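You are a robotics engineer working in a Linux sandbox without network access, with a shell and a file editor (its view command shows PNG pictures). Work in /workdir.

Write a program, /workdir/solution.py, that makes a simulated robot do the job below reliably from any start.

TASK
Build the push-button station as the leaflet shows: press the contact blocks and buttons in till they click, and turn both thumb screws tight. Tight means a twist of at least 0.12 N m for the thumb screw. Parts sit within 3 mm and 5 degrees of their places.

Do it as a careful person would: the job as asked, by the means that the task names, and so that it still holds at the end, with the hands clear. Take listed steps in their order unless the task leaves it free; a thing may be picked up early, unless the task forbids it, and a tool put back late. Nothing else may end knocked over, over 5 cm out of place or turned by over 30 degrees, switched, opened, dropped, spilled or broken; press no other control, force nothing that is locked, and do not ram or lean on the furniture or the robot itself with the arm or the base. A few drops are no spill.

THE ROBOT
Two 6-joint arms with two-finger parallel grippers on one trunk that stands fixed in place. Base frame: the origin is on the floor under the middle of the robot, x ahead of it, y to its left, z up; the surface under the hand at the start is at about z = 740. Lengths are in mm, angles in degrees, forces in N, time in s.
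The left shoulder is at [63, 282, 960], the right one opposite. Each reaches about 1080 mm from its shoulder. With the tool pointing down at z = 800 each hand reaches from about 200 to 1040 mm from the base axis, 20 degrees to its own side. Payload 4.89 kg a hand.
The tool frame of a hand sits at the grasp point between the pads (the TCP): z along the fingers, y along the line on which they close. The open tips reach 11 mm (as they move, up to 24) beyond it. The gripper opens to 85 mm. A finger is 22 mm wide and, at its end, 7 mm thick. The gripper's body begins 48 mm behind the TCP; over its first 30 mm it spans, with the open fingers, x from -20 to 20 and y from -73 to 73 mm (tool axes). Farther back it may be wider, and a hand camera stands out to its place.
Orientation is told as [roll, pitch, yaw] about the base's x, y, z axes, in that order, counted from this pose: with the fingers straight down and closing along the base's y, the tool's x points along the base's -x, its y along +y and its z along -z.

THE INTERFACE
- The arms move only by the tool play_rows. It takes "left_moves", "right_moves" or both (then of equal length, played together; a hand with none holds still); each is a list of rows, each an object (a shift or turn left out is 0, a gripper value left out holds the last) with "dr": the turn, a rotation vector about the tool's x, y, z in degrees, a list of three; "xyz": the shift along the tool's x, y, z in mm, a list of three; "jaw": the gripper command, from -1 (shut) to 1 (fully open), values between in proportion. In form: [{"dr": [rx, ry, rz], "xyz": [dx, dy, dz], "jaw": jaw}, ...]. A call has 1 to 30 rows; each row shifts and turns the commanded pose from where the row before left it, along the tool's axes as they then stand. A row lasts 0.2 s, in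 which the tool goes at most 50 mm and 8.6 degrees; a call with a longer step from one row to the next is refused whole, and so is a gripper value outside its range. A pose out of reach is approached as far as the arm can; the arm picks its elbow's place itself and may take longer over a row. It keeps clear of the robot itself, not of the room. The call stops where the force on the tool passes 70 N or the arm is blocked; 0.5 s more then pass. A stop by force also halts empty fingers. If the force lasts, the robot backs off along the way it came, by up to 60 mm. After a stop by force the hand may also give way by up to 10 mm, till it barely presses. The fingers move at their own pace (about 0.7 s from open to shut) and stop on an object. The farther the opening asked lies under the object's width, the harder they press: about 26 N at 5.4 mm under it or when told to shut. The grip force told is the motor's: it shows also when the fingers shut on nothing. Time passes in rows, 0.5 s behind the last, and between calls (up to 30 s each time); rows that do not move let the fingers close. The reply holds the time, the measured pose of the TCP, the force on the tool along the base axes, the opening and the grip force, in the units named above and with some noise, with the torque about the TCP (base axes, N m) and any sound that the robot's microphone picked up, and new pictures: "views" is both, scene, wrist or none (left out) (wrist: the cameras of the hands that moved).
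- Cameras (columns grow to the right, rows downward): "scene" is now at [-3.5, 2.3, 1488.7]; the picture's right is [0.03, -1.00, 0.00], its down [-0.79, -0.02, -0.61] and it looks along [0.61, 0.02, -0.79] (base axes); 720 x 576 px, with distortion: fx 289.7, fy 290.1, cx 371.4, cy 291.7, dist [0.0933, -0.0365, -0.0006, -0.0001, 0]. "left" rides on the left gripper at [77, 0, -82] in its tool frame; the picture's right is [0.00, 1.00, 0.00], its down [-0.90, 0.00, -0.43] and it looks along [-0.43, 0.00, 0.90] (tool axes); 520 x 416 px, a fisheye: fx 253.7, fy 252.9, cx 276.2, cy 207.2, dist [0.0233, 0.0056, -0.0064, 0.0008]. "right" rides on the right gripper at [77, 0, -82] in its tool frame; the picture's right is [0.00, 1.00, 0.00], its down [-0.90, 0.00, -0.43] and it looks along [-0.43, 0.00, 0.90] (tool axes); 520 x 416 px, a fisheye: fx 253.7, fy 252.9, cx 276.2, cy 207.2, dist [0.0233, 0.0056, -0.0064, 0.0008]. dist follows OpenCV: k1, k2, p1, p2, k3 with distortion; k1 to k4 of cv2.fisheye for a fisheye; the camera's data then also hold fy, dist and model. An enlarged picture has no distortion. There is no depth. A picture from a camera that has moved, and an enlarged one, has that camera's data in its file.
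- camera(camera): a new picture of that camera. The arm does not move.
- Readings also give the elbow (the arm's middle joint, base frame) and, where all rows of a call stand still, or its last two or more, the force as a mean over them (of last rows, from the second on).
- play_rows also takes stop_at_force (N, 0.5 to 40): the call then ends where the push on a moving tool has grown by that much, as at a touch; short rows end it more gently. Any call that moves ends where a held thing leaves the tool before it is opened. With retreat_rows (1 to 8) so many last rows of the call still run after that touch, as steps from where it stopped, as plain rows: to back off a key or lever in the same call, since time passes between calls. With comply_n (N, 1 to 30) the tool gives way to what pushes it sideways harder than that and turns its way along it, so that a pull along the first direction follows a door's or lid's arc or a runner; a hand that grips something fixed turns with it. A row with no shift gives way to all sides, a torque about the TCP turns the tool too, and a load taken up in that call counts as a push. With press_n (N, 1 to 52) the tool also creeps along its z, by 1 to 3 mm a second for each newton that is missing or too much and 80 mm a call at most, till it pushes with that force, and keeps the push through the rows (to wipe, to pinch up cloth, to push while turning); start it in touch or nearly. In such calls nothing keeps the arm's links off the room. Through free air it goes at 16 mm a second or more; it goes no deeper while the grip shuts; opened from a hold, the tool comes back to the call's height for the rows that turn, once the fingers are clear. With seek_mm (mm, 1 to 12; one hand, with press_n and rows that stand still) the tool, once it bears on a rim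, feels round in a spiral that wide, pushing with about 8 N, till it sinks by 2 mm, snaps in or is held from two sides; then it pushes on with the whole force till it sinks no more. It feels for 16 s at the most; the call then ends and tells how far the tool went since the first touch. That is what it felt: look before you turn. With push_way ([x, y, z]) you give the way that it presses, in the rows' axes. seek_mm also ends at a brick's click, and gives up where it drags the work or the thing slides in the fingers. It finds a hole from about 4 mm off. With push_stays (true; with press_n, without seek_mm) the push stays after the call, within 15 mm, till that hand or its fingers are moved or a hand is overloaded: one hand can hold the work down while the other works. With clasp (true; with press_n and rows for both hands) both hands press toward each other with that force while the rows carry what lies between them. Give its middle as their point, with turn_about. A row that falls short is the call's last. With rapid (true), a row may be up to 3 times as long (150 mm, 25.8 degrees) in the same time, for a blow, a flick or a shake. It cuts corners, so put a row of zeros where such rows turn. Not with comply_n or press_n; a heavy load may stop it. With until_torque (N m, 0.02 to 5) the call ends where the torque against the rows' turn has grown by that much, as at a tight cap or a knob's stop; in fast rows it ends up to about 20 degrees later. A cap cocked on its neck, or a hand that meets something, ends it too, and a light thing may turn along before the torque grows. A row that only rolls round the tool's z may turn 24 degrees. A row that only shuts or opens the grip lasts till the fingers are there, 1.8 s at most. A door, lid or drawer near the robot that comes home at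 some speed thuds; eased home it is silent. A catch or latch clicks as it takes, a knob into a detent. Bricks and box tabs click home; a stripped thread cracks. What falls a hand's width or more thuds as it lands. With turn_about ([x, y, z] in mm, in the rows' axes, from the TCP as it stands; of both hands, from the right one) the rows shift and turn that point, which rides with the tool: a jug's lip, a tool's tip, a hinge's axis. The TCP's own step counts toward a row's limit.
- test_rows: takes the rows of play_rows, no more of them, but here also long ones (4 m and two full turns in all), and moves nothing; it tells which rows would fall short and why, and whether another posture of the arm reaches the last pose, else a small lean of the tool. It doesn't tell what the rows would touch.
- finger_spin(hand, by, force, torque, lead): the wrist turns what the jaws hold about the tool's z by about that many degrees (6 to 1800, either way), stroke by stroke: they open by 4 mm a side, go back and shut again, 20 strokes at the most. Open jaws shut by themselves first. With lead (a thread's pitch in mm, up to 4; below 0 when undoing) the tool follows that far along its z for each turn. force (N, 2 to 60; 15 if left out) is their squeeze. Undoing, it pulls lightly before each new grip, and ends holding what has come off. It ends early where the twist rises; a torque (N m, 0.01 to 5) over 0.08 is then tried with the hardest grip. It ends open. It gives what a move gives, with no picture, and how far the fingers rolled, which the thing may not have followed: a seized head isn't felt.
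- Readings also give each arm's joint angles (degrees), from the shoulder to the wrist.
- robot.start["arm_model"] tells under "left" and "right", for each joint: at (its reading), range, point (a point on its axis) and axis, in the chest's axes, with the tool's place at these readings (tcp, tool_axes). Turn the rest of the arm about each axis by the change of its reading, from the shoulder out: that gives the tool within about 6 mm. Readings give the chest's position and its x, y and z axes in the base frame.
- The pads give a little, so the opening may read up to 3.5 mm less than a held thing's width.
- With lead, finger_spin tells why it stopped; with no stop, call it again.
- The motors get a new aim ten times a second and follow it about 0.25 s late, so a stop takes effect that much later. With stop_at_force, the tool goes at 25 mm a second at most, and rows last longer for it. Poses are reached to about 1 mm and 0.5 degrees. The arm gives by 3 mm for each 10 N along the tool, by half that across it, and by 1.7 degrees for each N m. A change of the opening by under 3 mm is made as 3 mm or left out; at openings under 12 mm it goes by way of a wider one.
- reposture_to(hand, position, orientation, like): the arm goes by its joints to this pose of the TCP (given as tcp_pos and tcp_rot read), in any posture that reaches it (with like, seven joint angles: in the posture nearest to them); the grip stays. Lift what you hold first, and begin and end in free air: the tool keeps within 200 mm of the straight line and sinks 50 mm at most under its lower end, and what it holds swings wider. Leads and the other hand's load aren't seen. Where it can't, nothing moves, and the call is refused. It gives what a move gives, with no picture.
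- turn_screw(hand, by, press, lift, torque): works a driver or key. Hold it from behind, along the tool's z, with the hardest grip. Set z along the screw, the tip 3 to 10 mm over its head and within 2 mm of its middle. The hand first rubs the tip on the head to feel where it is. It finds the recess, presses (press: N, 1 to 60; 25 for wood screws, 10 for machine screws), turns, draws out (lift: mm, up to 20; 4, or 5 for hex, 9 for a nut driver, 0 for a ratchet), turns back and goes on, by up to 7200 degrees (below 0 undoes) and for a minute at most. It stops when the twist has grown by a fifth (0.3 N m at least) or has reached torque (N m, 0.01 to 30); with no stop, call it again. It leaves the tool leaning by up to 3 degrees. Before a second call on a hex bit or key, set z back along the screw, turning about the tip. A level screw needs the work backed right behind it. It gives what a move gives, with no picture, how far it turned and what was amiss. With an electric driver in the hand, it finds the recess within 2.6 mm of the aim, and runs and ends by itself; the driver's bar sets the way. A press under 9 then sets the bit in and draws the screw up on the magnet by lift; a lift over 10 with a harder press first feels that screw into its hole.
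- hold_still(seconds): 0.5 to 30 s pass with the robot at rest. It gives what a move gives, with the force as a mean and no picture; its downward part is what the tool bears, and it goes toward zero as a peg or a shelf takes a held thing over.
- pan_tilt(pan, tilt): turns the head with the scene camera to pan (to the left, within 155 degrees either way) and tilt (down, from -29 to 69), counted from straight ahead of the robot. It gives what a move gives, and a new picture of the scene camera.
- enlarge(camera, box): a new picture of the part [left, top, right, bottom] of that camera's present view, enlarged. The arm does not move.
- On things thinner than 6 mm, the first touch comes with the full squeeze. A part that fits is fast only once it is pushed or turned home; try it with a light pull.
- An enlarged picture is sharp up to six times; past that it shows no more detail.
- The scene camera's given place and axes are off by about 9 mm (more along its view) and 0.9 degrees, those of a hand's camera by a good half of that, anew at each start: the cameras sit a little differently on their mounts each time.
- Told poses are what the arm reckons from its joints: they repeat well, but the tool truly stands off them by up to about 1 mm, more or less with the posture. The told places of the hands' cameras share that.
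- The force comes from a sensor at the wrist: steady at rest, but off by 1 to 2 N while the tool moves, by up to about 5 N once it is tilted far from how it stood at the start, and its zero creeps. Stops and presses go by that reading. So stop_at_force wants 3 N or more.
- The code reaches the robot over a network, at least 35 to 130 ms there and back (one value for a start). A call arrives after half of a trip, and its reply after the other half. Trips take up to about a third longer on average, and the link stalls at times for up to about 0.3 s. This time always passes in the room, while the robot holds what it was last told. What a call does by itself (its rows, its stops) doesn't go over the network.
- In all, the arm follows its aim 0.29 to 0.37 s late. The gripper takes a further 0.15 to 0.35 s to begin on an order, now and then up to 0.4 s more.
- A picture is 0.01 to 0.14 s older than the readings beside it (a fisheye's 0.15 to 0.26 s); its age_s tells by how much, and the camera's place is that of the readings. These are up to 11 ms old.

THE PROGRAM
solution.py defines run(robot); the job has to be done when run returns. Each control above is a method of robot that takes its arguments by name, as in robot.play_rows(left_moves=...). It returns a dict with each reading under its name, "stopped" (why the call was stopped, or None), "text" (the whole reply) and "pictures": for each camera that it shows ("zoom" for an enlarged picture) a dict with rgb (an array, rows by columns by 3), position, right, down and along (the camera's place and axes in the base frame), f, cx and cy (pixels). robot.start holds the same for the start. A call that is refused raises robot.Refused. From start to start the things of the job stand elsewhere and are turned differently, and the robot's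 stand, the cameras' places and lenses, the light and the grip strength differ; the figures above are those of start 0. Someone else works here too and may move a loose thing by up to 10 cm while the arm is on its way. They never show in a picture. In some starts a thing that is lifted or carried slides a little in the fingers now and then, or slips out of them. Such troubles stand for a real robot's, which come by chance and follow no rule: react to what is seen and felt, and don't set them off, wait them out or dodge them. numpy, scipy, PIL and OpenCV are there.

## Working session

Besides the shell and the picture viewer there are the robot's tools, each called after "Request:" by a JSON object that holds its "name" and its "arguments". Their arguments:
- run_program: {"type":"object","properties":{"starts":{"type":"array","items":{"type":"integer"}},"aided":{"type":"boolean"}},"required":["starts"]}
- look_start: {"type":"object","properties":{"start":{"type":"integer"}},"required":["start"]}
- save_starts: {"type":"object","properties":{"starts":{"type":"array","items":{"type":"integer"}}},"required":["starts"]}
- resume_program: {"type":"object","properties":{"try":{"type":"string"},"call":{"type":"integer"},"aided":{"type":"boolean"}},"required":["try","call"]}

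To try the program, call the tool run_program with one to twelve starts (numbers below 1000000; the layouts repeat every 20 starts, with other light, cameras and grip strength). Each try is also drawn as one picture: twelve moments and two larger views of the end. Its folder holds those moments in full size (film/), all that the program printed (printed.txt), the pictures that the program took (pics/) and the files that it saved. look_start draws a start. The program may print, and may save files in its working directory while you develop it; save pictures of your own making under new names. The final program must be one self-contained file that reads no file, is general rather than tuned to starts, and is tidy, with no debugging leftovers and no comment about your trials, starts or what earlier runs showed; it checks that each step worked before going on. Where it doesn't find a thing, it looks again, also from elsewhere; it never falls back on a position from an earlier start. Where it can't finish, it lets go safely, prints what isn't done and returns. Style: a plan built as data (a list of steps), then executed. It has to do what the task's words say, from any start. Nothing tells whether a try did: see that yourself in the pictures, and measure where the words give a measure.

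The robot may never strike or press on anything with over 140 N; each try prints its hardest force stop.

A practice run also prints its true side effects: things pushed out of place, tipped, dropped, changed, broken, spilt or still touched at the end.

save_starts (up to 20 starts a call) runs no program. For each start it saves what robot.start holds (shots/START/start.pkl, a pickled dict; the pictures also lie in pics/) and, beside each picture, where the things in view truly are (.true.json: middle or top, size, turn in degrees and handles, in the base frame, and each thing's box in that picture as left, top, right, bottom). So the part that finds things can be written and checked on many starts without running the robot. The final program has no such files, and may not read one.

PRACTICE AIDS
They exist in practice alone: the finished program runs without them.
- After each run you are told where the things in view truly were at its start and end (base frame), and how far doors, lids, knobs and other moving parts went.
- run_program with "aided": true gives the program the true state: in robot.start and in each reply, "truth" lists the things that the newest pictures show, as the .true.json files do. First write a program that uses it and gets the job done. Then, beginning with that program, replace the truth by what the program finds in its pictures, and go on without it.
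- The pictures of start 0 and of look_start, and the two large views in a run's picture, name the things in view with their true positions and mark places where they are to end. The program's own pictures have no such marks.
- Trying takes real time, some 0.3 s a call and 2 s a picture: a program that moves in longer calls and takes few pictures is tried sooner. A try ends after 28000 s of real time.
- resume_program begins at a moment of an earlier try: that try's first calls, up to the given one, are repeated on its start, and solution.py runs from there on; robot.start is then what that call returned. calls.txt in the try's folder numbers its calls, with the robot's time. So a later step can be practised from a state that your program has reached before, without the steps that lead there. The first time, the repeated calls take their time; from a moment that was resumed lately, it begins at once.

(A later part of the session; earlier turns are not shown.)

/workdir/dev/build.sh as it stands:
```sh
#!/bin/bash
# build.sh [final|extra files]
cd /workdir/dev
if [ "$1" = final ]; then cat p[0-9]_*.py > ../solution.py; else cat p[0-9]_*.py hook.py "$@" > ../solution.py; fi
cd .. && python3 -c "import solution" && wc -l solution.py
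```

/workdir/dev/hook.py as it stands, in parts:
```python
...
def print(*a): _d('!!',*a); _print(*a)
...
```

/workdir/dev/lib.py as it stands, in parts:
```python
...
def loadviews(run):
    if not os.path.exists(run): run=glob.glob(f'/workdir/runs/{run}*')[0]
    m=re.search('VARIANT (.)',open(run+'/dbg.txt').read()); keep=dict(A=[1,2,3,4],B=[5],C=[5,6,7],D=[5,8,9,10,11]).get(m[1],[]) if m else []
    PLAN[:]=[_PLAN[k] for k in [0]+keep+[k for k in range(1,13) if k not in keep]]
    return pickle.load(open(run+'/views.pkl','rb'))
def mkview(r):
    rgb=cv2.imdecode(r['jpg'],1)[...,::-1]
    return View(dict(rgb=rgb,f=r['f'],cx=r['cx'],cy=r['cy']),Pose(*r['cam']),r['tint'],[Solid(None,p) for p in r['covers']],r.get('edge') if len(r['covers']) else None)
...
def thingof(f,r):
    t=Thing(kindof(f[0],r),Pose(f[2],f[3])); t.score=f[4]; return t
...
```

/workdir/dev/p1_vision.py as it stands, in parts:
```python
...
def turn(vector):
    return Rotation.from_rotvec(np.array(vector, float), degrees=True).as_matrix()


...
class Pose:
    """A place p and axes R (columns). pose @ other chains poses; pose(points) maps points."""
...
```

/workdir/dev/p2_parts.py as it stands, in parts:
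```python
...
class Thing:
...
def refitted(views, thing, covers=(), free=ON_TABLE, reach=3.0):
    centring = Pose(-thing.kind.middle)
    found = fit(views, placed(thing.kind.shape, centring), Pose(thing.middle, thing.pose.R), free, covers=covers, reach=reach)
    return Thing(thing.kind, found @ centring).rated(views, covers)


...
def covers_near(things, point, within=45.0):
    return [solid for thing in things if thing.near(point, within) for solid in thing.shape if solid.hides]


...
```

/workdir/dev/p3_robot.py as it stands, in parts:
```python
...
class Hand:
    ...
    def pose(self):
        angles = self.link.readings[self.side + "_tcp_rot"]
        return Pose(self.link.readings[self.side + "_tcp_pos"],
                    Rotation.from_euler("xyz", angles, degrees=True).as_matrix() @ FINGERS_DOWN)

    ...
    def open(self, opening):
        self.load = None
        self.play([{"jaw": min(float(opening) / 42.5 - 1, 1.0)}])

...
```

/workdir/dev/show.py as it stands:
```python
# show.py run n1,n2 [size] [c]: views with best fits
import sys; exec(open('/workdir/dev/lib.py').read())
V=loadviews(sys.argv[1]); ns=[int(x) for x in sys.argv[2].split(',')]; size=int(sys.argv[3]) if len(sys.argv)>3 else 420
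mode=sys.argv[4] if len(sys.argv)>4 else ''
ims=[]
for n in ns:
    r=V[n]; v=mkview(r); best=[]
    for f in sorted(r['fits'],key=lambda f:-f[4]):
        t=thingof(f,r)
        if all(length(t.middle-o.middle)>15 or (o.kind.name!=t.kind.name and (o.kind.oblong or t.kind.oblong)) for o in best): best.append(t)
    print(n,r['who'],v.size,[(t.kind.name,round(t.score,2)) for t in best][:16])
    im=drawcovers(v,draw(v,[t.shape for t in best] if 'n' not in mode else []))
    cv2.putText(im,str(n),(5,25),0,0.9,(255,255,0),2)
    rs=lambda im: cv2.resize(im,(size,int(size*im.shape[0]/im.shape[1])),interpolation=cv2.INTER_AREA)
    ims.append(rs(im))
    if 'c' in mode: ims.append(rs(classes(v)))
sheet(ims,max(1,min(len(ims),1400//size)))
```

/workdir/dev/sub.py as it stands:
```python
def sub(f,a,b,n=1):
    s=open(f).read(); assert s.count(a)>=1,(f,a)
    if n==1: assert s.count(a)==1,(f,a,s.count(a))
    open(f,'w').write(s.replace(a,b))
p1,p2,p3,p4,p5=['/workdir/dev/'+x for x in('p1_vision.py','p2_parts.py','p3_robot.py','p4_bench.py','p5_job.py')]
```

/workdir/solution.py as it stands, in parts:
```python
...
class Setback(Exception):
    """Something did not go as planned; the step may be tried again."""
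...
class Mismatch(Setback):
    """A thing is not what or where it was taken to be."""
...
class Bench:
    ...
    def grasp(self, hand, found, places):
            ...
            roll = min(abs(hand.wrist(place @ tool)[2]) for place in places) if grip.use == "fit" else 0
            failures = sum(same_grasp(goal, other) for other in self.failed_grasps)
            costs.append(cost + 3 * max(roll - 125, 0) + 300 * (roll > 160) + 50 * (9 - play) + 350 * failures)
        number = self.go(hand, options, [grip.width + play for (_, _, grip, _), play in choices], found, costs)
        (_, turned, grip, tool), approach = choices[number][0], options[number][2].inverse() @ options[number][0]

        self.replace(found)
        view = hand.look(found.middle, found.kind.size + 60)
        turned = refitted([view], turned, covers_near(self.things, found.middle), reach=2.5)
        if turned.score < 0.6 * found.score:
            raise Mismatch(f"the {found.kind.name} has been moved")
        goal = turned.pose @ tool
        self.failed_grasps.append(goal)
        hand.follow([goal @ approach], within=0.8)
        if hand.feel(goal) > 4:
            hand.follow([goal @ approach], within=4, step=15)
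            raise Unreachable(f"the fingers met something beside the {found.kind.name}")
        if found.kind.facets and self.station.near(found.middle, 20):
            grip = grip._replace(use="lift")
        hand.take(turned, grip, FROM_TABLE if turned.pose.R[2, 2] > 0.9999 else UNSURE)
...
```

```bash
cd /workdir; awk '/carry_out.*third green/{f=1} f' runs/042_start1471/dbg.txt | head -75 | cut -c1-220; grep -h "finger_spin" runs/042_start*/dbg.txt | cut -c1-220
```

```text
305 v23 carry_out  third green contact block -> True  (4.8s)
309 v24 survey  -> None <station t0 [446.5, 73.6, 751.0] y-85.0 s0.00> clutter 1805  
316 v25 measure  left <red block t90 [648.9, 249.1, 747.0] y-93.3 s0.76> -> <red block t90 [648.6, 246.3, 747.0] y85.6 s0.93>  
326 v26 feel  -> 0.94 [-0.6 -0.3  0.6] 
327 v26 take  -> None left red block pass32 32.0 mid[-0.4, 0.0, 20.0] pitch-90.2 lean0 
330 v26 feel  -> 0.65 [-0.4  0.5  0.1] 
337 v27 check_load left  -> None mid[-0.4, 0.0, 20.0] pitch-90.2 s0.39 err[-2.5, -0.1, 0.1] truetilt 135 vs 45 
349 v27 feel  -> 0.64 [ 0.2 -0.5 -0.4] 
351 v27 take  -> None right red block fit14 14.0 mid[0.3, 0.0, 24.9] pitch-0.2 lean45 
362 v28 check_load right  -> None mid[0.1, 0.1, 24.4] pitch-0.1 s0.58 err[0.3, -0.8, -2.4] truetilt 180 vs 0 
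362 v28 sight_station  -> [446.3, 73.8, 740.1]/[0.0, 0.0, -84.9] s0.91/0.33/0.34/0.41/0.55 (1.4s)
367 v28 feel  -> 0.63 [-0.5  0.1  0.4] 
371 v28    play_rows {'stopped': 'stopped in row 4 (right hand): touch'}
371 v28 feel  -> 6.47 [0.3 0.1 6.5] 
384 v28    play_rows {'stopped': 'stopped in row 2 (right hand): it sank and bears again, or is held from two sides', 'the right tool went since the first touch': [-2.0, 0.3, -1.7]}
384 v28 press right 7 -> None [450.4  11.4 783.5] 
386 v28 press right 19 -> None [450.3  11.6 783.4] 
395 v28    play_rows {'stopped': 'stopped in row 2 (right hand): it sank and bears again, or is held from two sides', 'the right tool went since the first touch': [0.8, 0.1, 0.1]}
395 v28 press right 19 -> None [451.1  11.8 783.7] 
395 v29 check_load right  -> None mid[0.1, 0.0, 24.2] pitch-0.0 s0.67 err[-0.5, 0.0, -3.0] truetilt 179 vs 1 
395 v29 sight_station  -> [445.5, 75.3, 740.1]/[0.0, 0.0, -85.2] s0.89/0.39/0.30/0.38/0.60 (1.7s)
395 v29 misfit  right red contact block -> [0.59 2.92 1.25]  (2.1s)
402 v30 sight_station  -> [445.2, 75.4, 739.8]/[0.0, 0.0, -85.1] s0.83/0.31/0.30/0.34/0.41 (1.9s)
402 v30 misfit  right red contact block -> [0.08 2.32 0.32]  (2.1s)
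411 v30    play_rows {'stopped': 'stopped in row 8 (right hand): touch'}
411 v30 feel  -> 5.54 [-0.8  0.   5.5] 
414 v30 press right 36 -> None [450.1  13.2 795.3] 
417 v31 sight_station  -> [445.2, 75.4, 739.8]/[0.0, 0.0, -85.1] s0.83/0.32/0.31/0.35/0.41 (1.8s)
417 v31 misfit  right red contact block -> [0.04 2.58 0.20]  (2.0s)
424 v31 feel  -> 0.46 [-0.2 -0.4  0.2] 
426 v31 take  -> None right red block lift14 14.0 mid[-0.2, 0.0, 25.0] pitch0.1 lean1 
428 v31 feel  -> 0.64 [ 0.6 -0.2 -0.2] 
428 v31 !! red contact block: the red block came out again
438 v31    play_rows {'stopped': 'stopped in row 15 (right hand): touch'}
438 v31 feel  -> 1.11 [ 0.8 -0.3  0.7] 
442 v31 set_down  right -> None  
446 v32 survey  -> None <red block t180 [571.6, -151.1, 755.5] y89.6 s0.67> <station t0 [445.2, 75.4, 751.0] y-85.1 s0.00> clutter 1805  (1.0s)
462 v35 locate  right red block [571.6, -151.1, 755.5] 48.50 -> <red block t180 [571.0, -149.8, 755.5] y90.2 s0.73>  (1.6s)
473 v36 feel  -> 0.95 [-0.5 -0.4  0.7] 
474 v36 take  -> None right red block lift32 32.0 mid[3.0, 0.0, 23.9] pitch-134.9 lean45 
477 v36 feel  -> 1.45 [ 0.9  0.9 -0.7] 
486 v36 feel  -> 1.35 [-0.2  0.9  1. ] 
489 v36 set_down  right -> None  (1.0s)
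493 v37 survey  -> None <red block t90 [540.3, -256.1, 747.0] y-91.9 s0.72> clutter 1805  (1.2s)
512 v40 locate  right red block [540.3, -256.1, 747.0] 48.50 -> <red block t90 [540.1, -253.7, 747.0] y-90.2 s0.87> true contact block err[0.1, -0.2, 0.0] tilt 90 (1.8s)
522 v41 feel  -> 0.72 [-0.3  0.5  0.4] 
523 v41 take  -> None right red block pass32 32.0 mid[-0.5, 0.0, 19.8] pitch-90.3 lean0 
526 v41 feel  -> 0.55 [-0.3 -0.4 -0.1] 
532 v42 check_load right  -> None mid[-0.5, 0.1, 20.2] pitch-90.7 s0.64 err[-0.0, -0.1, 0.3] truetilt 45 vs 45 
541 v42 feel  -> 0.46 [ 0.1 -0.1  0.4] 
542 v42 take  -> None left red block fit14 14.0 mid[0.1, 0.0, 25.1] pitch-0.4 lean45 
553 v43 check_load left  -> None mid[0.4, 0.4, 25.7] pitch-0.5 s0.62 err[0.1, 0.4, 0.1] truetilt 0 vs 0 
553 v43 sight_station  -> [445.0, 75.8, 740.0]/[0.0, 0.0, -85.3] s0.89/0.28/0.27/0.42/0.55 (1.6s)
558 v43 feel  -> 0.49 [ 0.3 -0.4  0.2] 
563 v43    play_rows {'stopped': 'stopped in row 4 (left hand): touch'}
563 v43 feel  -> 6.00 [-0.1 -0.7  6. ] 
570 v43    play_rows {'stopped': 'stopped in row 2 (left hand): it sank and bears again, or is held from two sides', 'the left tool went since the first touch': [1.0, -0.1, -2.8]}
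570 v43 press left 7 -> None [451.2  12.2 783. ] 
573 v43    play_rows {'heard': 'snap'}
573 v43 press left 19 -> None [450.9  12.1 781.8] 
576 v43 FITTED red block contact block [0.8, -0.0, 0.0] tilt 0
576 v43 carry_out  red contact block -> True  (23.2s)
576 v43 carry_out  check of the first green contact block -> True  
576 v43 carry_out  check of the second green contact block -> True  
576 v43 carry_out  check of the third green contact block -> True  
576 v43 carry_out  check of the red contact block -> True  
580 v44 survey  -> None <station t0 [445.0, 75.8, 751.0] y-85.3 s0.00> clutter 1805  
586 v45 measure  right <lid t0 [656.5, -83.3, 753.0] y-71.8 s0.00> -> <lid t0 [656.5, -83.1, 753.0] y-71.8 s0.81>  (4.6s)
600 v46 feel  -> 0.79 [0.4 0.6 0.1] 
602 v46 take  -> None right lid fit58 58.0 mid[0.5, 0.0, 14.6] pitch0.0 lean0 
604 v46 feel  -> 0.86 [-0.6 -0.7  0. ] 
608 v47 check_load right  -> None mid[0.4, -0.0, 14.5] pitch0.1 s0.54 err[0.8, -0.3, 2.2] truetilt 0 vs 0 
608 v47 sight_station  -> [446.8, 74.6, 740.0]/[0.0, 0.0, -85.4] s0.65/0.29/0.35/0.37/0.33 (2.5s)
614 v47 feel  -> 0.45 [-0.1  0.4 -0.1] 
621 v47    play_rows {'stopped': 'stopped in row 15 (right hand): touch'}
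754 v54    finger_spin {'fingers rolled': 980.0, 'strokes': 6}
817 v54    finger_spin {'fingers rolled': 900.0, 'strokes': 6}
852 v54    finger_spin {'stopped': 'the twist at the wrist rose to the torque asked for', 'fingers rolled': 280.0, 'strokes': 4}
970 v60    finger_spin {'fingers rolled': 1080.0, 'strokes': 7}
1034 v60    finger_spin {'fingers rolled': 910.0, 'strokes': 6}
1069 v60    finger_spin {'stopped': 'the twist at the wrist rose to the torque asked for', 'fingers rolled': 181.0, 'strokes': 4}
612 v39    finger_spin {'fingers rolled': 1060.0, 'strokes': 7}
673 v39    finger_spin {'fingers rolled': 900.0, 'strokes': 6}
707 v39    finger_spin {'stopped': 'the twist at the wrist rose to the torque asked for', 'fingers rolled': 205.0, 'strokes': 4}
825 v45    finger_spin {'fingers rolled': 1080.0, 'strokes': 7}
888 v45    finger_spin {'fingers rolled': 900.0, 'strokes': 6}
922 v45    finger_spin {'stopped': 'the twist at the wrist rose to the torque asked for', 'fingers rolled': 182.0, 'strokes': 4}
```

```bash
cd /workdir; python3 dev/show.py 042_start1471 25,26,27,28 340 c; sed -n '/^def contact_block/,/^$/p;/^def block/,/^$/p' dev/p2_parts.py; grep -n "BLOCK" dev/p2_parts.py; sed -n '/^class Thing/,/^def area_between/p' dev/p2_parts.py | head -70; python3 - <<'E'
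exec(open('/workdir/dev/lib.py').read())
V=loadviews('042_start1471'); r=V[25]
for f in r['fits']:
    t=thingof(f,r); print(f[0],round(f[4],2),np.round(t.middle,1),np.round(t.pose.R[:,2],2))
E
```

```text
25 look_down_on [520 520] [('red block', 0.93), ('mushroom button', 0.34), ('mushroom button', 0.21)]
26 grasp [520 520] [('red block', 0.7)]
27 hand_over [520 520] [('red block', 0.39)]
28 look_at_place [520 520] [('station', 0.91), ('red block', 0.58), ('station', 0.55), ('station', 0.41), ('station', 0.33)]
def block(colour):
    shape = [Solid(colour, box(both(5.8), both(14.8), (0,)) + box(both(7), both(16), (1.2, 25))),
             Solid("black", box(both(3), both(4), (25, 28)))]
    facets = [Solid("facet", box(xs, ys, (0.6, 24.6)))
              for side in SIDES for xs, ys in (([7 * side], both(16)), (both(7), [16 * side]))]
    grips = [grip("fit", (0, 0, 13), -Z, X, 14), grip("pass", (4, 0, 12.5), X, Y, 32),
             grip("pass", (0, 5, 0), -Y, X, 14), grip("lift", (-2, 0, 15), SLANT, Y, 32, down=X),
             grip("lift", (3, 0, 14), X, Z, 27), grip("lift", (0, 0, 13), -Z, Y, 32),
             grip("lift", (0, 4, 12.5), -Y, X, 14), grip("lift", (0, 4, 14), -Y, Z, 27),
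             grip("lift", (0, 0, 12), Z, Y, 32, down=SLANT), grip("lift", (0, 0, 12), Z, X, 14)]
    return Kind(colour + " block", shape, 180, (Y * 90, Z * 0, X * 90, Y * 180), grips, size=(27, 27), facets=facets)

157:GREEN_BLOCK, RED_BLOCK = block("green"), block("red")
class Thing:
    def __init__(self, kind, pose):
        self.kind, self.pose, self.score, self.seen = kind, pose, 0.0, 0.0

    @property
    def shape(self):
        return placed(self.kind.shape, self.pose)

    @property
    def skin(self):
        return self.pose(self.kind.skin)

    @property
    def middle(self):
        return self.pose(self.kind.middle)

    def near(self, point, within):
        return np.linalg.norm(self.skin - point, axis=1).min() < within

    def rated(self, views, covers=()):
        """Sets how well the pictures show the thing at its pose (score, up to 1) and along how many mm of outline."""
        scores, self.seen = [], 0.0
        for view in views:
            scale = view.scale(self.middle)
            line = outline(view, self.shape, covers, spacing=max(scale, 2))
            if len(line.points) >= 10:
                scores.append(contrast(view, line, [(0, 0, 0)], (max(scale, 1.5), max(2.5 * scale, 3)))[0])
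                self.seen += len(line.points) * max(scale, 2) / scale / len(views)
        self.score = float(sum(scores) / max(len(scores), len(views) - 1, 1))
        return self

    def support(self, benefit=0.0):
        """Of two readings of the same spot, the one that explains more edges has more support."""
        return (self.score + benefit - 0.35) * np.sqrt(self.seen)


def grip(use, point, along, across, width, down=None):
    """Finger tips at the point, the fingers pointing along one axis and closing along the other."""
    tips = Pose(point, np.column_stack([np.cross(across, along), across, along]))
    return Grip(use, tips, width, along if down is None else down)


def block(colour):
    shape = [Solid(colour, box(both(5.8), both(14.8), (0,)) + box(both(7), both(16), (1.2, 25))),
             Solid("black", box(both(3), both(4), (25, 28)))]
    facets = [Solid("facet", box(xs, ys, (0.6, 24.6)))
              for side in SIDES for xs, ys in (([7 * side], both(16)), (both(7), [16 * side]))]
    grips = [grip("fit", (0, 0, 13), -Z, X, 14), grip("pass", (4, 0, 12.5), X, Y, 32),
             grip("pass", (0, 5, 0), -Y, X, 14), grip("lift", (-2, 0, 15), SLANT, Y, 32, down=X),
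             grip("lift", (3, 0, 14), X, Z, 27), grip("lift", (0, 0, 13), -Z, Y, 32),
             grip("lift", (0, 4, 12.5), -Y, X, 14), grip("lift", (0, 4, 14), -Y, Z, 27),
             grip("lift", (0, 0, 12), Z, Y, 32, down=SLANT), grip("lift", (0, 0, 12), Z, X, 14)]
    return Kind(colour + " block", shape, 180, (Y * 90, Z * 0, X * 90, Y * 180), grips, size=(27, 27), facets=facets)


BARREL = Solid("black", drum((20, 0), (22, 1), (22, 14)))


def button(colour):
    shape = [Solid(colour, drum((25, 22.5), (25, 31.5), (23, 32.7), (12, 33))), Solid("black", drum((30, 14), (30, 19.5))),
             BARREL, Solid(None, drum((30, 19.5), (30, 21.3))),
             Solid(colour if colour == "white" else None, drum((29, 21.8), (28, 22.5)))]
    grips = [grip("fit", (0, 0, 24), -Z, X, 25), grip("pass", (7, 0, 9), X, Y, 30),
             grip("lift", (3, 0, 19), SLANT, Y, 30, down=X), grip("lift", (0, 0, 11), Z, Y, 22, down=SLANT)]
    return Kind(colour + " button", shape, ROUND, (Z * 0, Y * 73, Y * 180), grips, signs=2)


def mushroom():
    shape = [Solid("red", drum((34, 28), (40, 30), (40, 37), (36, 41), (22, 43.3), (8, 44))),
             Solid("black", drum((30, 14), (30, 22))), BARREL, Solid(None, drum((18, 22), (18, 28)))]
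red block 0.93 [648.6 246.3 747. ] [0.08 1.   0.  ]
red block 0.92 [648.1 246.4 747. ] [-0.08 -1.    0.  ]
red block 0.93 [648.6 246.3 747. ] [0.08 1.   0.  ]
red block 0.54 [647.2 251.  756. ] [ 1.   -0.08  0.  ]
mushroom button 0.21 [642.2 256.4 776. ] [0. 0. 1.]
mushroom button 0.33 [641.4 245.1 760.9] [-0.26 -0.92  0.29]
mushroom button 0.34 [641.9 249.3 760.9] [0.   0.96 0.29]
mushroom button 0.28 [642.8 245.  760.9] [ 0.11 -0.95  0.29]
mushroom button 0.16 [645.3 248.5 748. ] [ 0.  0. -1.]
```

View /workdir/pics/m.png

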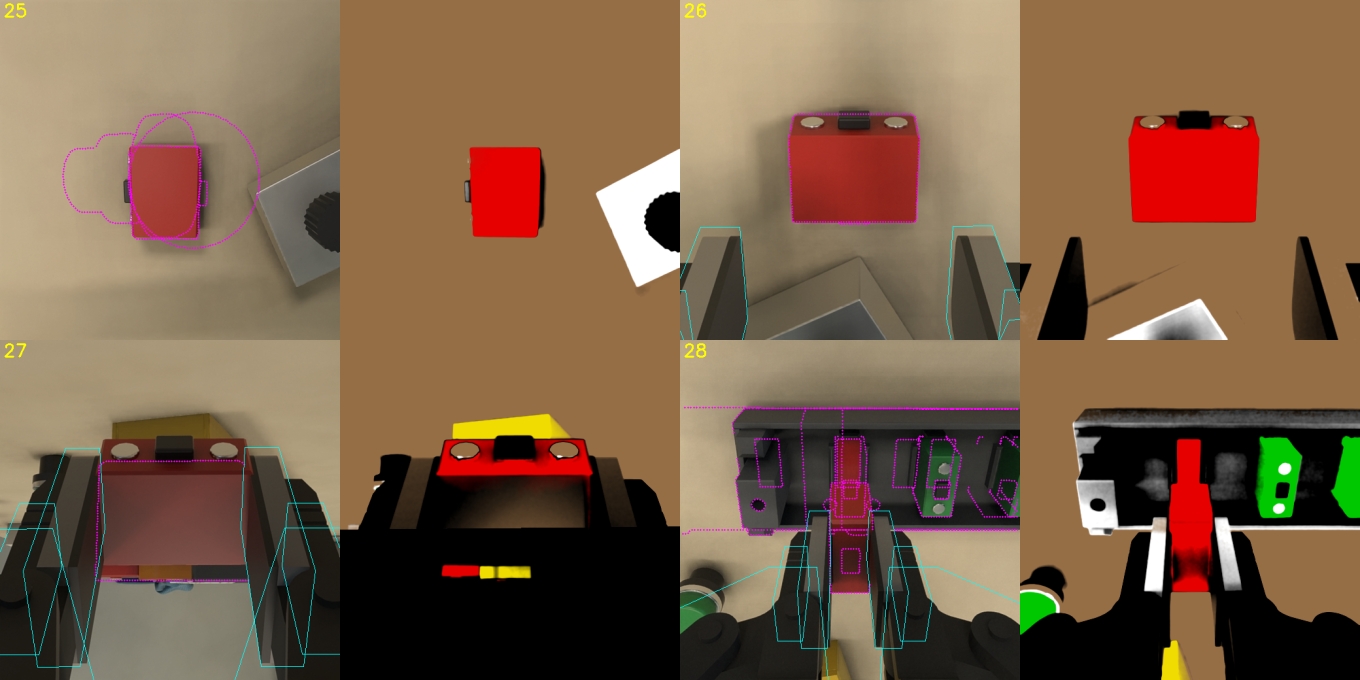

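```bash
cd /workdir; cat > /tmp/t4.py <<'E'
import sys
exec(open('/workdir/dev/lib.py').read())
rows=[]
runs=sorted(glob.glob('/workdir/runs/042_*')+glob.glob('/workdir/runs/040_*')+glob.glob('/workdir/runs/035_*'))
for run in runs[int(sys.argv[1])::2]:
    V=loadviews(run)
    for k,r in enumerate(V):
        if r['who']!='grasp' or not r['fits'] or 'block' not in r['fits'][0][0]: continue
        t=thingof(r['fits'][0],r); v=mkview(r)
        if abs(t.pose.R[2,2])>0.1: continue
        a=refitted([v],t,reach=2.5)
        tw=Thing(t.kind,Pose(a.middle,turn(Z*180)@a.pose.R)@Pose(-t.kind.middle))
        b=refitted([v],tw,reach=2.5)
        p=V[k-1]; fs=[thingof(f,p) for f in p['fits'] if f[0]==t.kind.name and f[1]==1]
        same=[f.score for f in fs if f.pose.R[:,2]@t.pose.R[:,2]>0.9]; opp=[f.score for f in fs if f.pose.R[:,2]@t.pose.R[:,2]<-0.9]
        rows.append((round(a.score-b.score,2),round(a.score,2),round(max(same,default=0)-max(opp,default=0),2),run[-12:],r['n']))
rows.sort(); print(len(rows)); [print(x) for x in rows[:8]]
print('least measure margins',sorted(x[2] for x in rows)[:14])
E
(python3 /tmp/t4.py 0 > /tmp/o0 & python3 /tmp/t4.py 1 > /tmp/o1; wait); cat /tmp/o0 /tmp/o1
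```

```text
60
(-0.12, 0.7, 0.01, '42_start1471', 26)
(-0.04, 0.1, 0.02, '/035_start68', 26)
(-0.01, 0.87, 0.88, '/035_start60', 38)
(0.0, 0.0, 0.09, '/035_start66', 21)
(0.04, 0.78, 0.02, '/035_start64', 26)
(0.07, 0.73, 0.07, '42_start1471', 41)
(0.1, 0.81, 0.05, '040_start121', 26)
(0.1, 0.83, 0.1, '/035_start68', 34)
least measure margins [0.01, 0.02, 0.02, 0.04, 0.05, 0.05, 0.06, 0.06, 0.06, 0.07, 0.07, 0.07, 0.07, 0.07]
56
(0.02, 0.75, 0.05, '/035_start71', 26)
(0.07, 0.76, 0.06, '/035_start69', 27)
(0.08, 0.76, 0.03, '/035_start67', 26)
(0.09, 0.84, 0.06, '/035_start61', 21)
(0.09, 0.86, 0.05, '042_start624', 27)
(0.1, 0.81, 0.03, '/035_start61', 26)
(0.1, 0.82, 0.09, '/035_start67', 16)
(0.1, 0.92, 0.08, '040_start128', 29)
least measure margins [-0.38, 0.03, 0.03, 0.04, 0.05, 0.05, 0.05, 0.06, 0.06, 0.06, 0.06, 0.06, 0.06, 0.06]
```

```bash
cd /workdir; cat > /tmp/e2.py <<'E'
exec(open('/workdir/dev/sub.py').read())
sub(p4,'''        turned = refitted([view], turned, covers_near(self.things, found.middle), reach=2.5)
        if turned.score < 0.6 * found.score:
            raise Mismatch(f"the {found.kind.name} has been moved")
''','''        covers = covers_near(self.things, found.middle)
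        turned = refitted([view], turned, covers, reach=2.5)
        if turned.score < 0.6 * found.score:
            raise Mismatch(f"the {found.kind.name} has been moved")
        if found.kind.facets and not self.wary:
            twin = Thing(found.kind, Pose(turned.middle, turn(Z * 180) @ turned.pose.R) @ Pose(-found.kind.middle))
            if refitted([view], twin, covers, reach=2.5).score > turned.score + 0.06:
                raise Setback(f"the {found.kind.name} seems to lie the other way round")
''')
E
python3 /tmp/e2.py; grep -n "facets" dev/p2_parts.py | head; cat > /tmp/t5.py <<'E'
exec(open('/workdir/dev/lib.py').read())
V=loadviews('042_start1471')
for r in V:
    if r['who']=='grasp' and 'block' in r['fits'][0][0]:
        found=turned=thingof(r['fits'][0],r); view=mkview(r); covers=[]
        turned = refitted([view], turned, covers, reach=2.5)
        twin = Thing(found.kind, Pose(turned.middle, turn(Z * 180) @ turned.pose.R) @ Pose(-found.kind.middle))
        print(r['n'],round(turned.score,2),refitted([view], twin, covers, reach=2.5).score > turned.score + 0.06)
E
python3 /tmp/t5.py; dev/build.sh final; awk 'length>130' solution.py; diff /tmp/final_041.py solution.py; md5sum solution.py; cp solution.py /tmp/final_043.py; cp -r dev dev_bak043
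```

```text
26:    facets: flat faces whose edges show from near by as steps in the shading.
29:    def __init__(self, name, shape, period=360, leans=(Z * 0,), grips=(), signs=1, size=None, facets=()):
30:        self.name, self.shape, self.period, self.grips, self.facets = name, shape, period, grips, facets
86:    facets = [Solid("facet", box(xs, ys, (0.6, 24.6)))
93:    return Kind(colour + " block", shape, 180, (Y * 90, Z * 0, X * 90, Y * 180), grips, size=(27, 27), facets=facets)
388:    faceted.shape = [*kind.shape, *kind.facets]
397:    if matches and (kind.oblong or kind.facets):
11 0.93 False
16 0.89 False
21 0.87 False
26 0.7 True
36 0.68 False
41 0.73 False
1863 solution.py
1407c1407,1408
<         turned = refitted([view], turned, covers_near(self.things, found.middle), reach=2.5)
---
>         covers = covers_near(self.things, found.middle)
>         turned = refitted([view], turned, covers, reach=2.5)
1409a1411,1414
>         if found.kind.facets and not self.wary:
>             twin = Thing(found.kind, Pose(turned.middle, turn(Z * 180) @ turned.pose.R) @ Pose(-found.kind.middle))
>             if refitted([view], twin, covers, reach=2.5).score > turned.score + 0.06:
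>                 raise Setback(f"the {found.kind.name} seems to lie the other way round")
7d75ad0fb7f28f92a7f208c58cd6144d  solution.py
```

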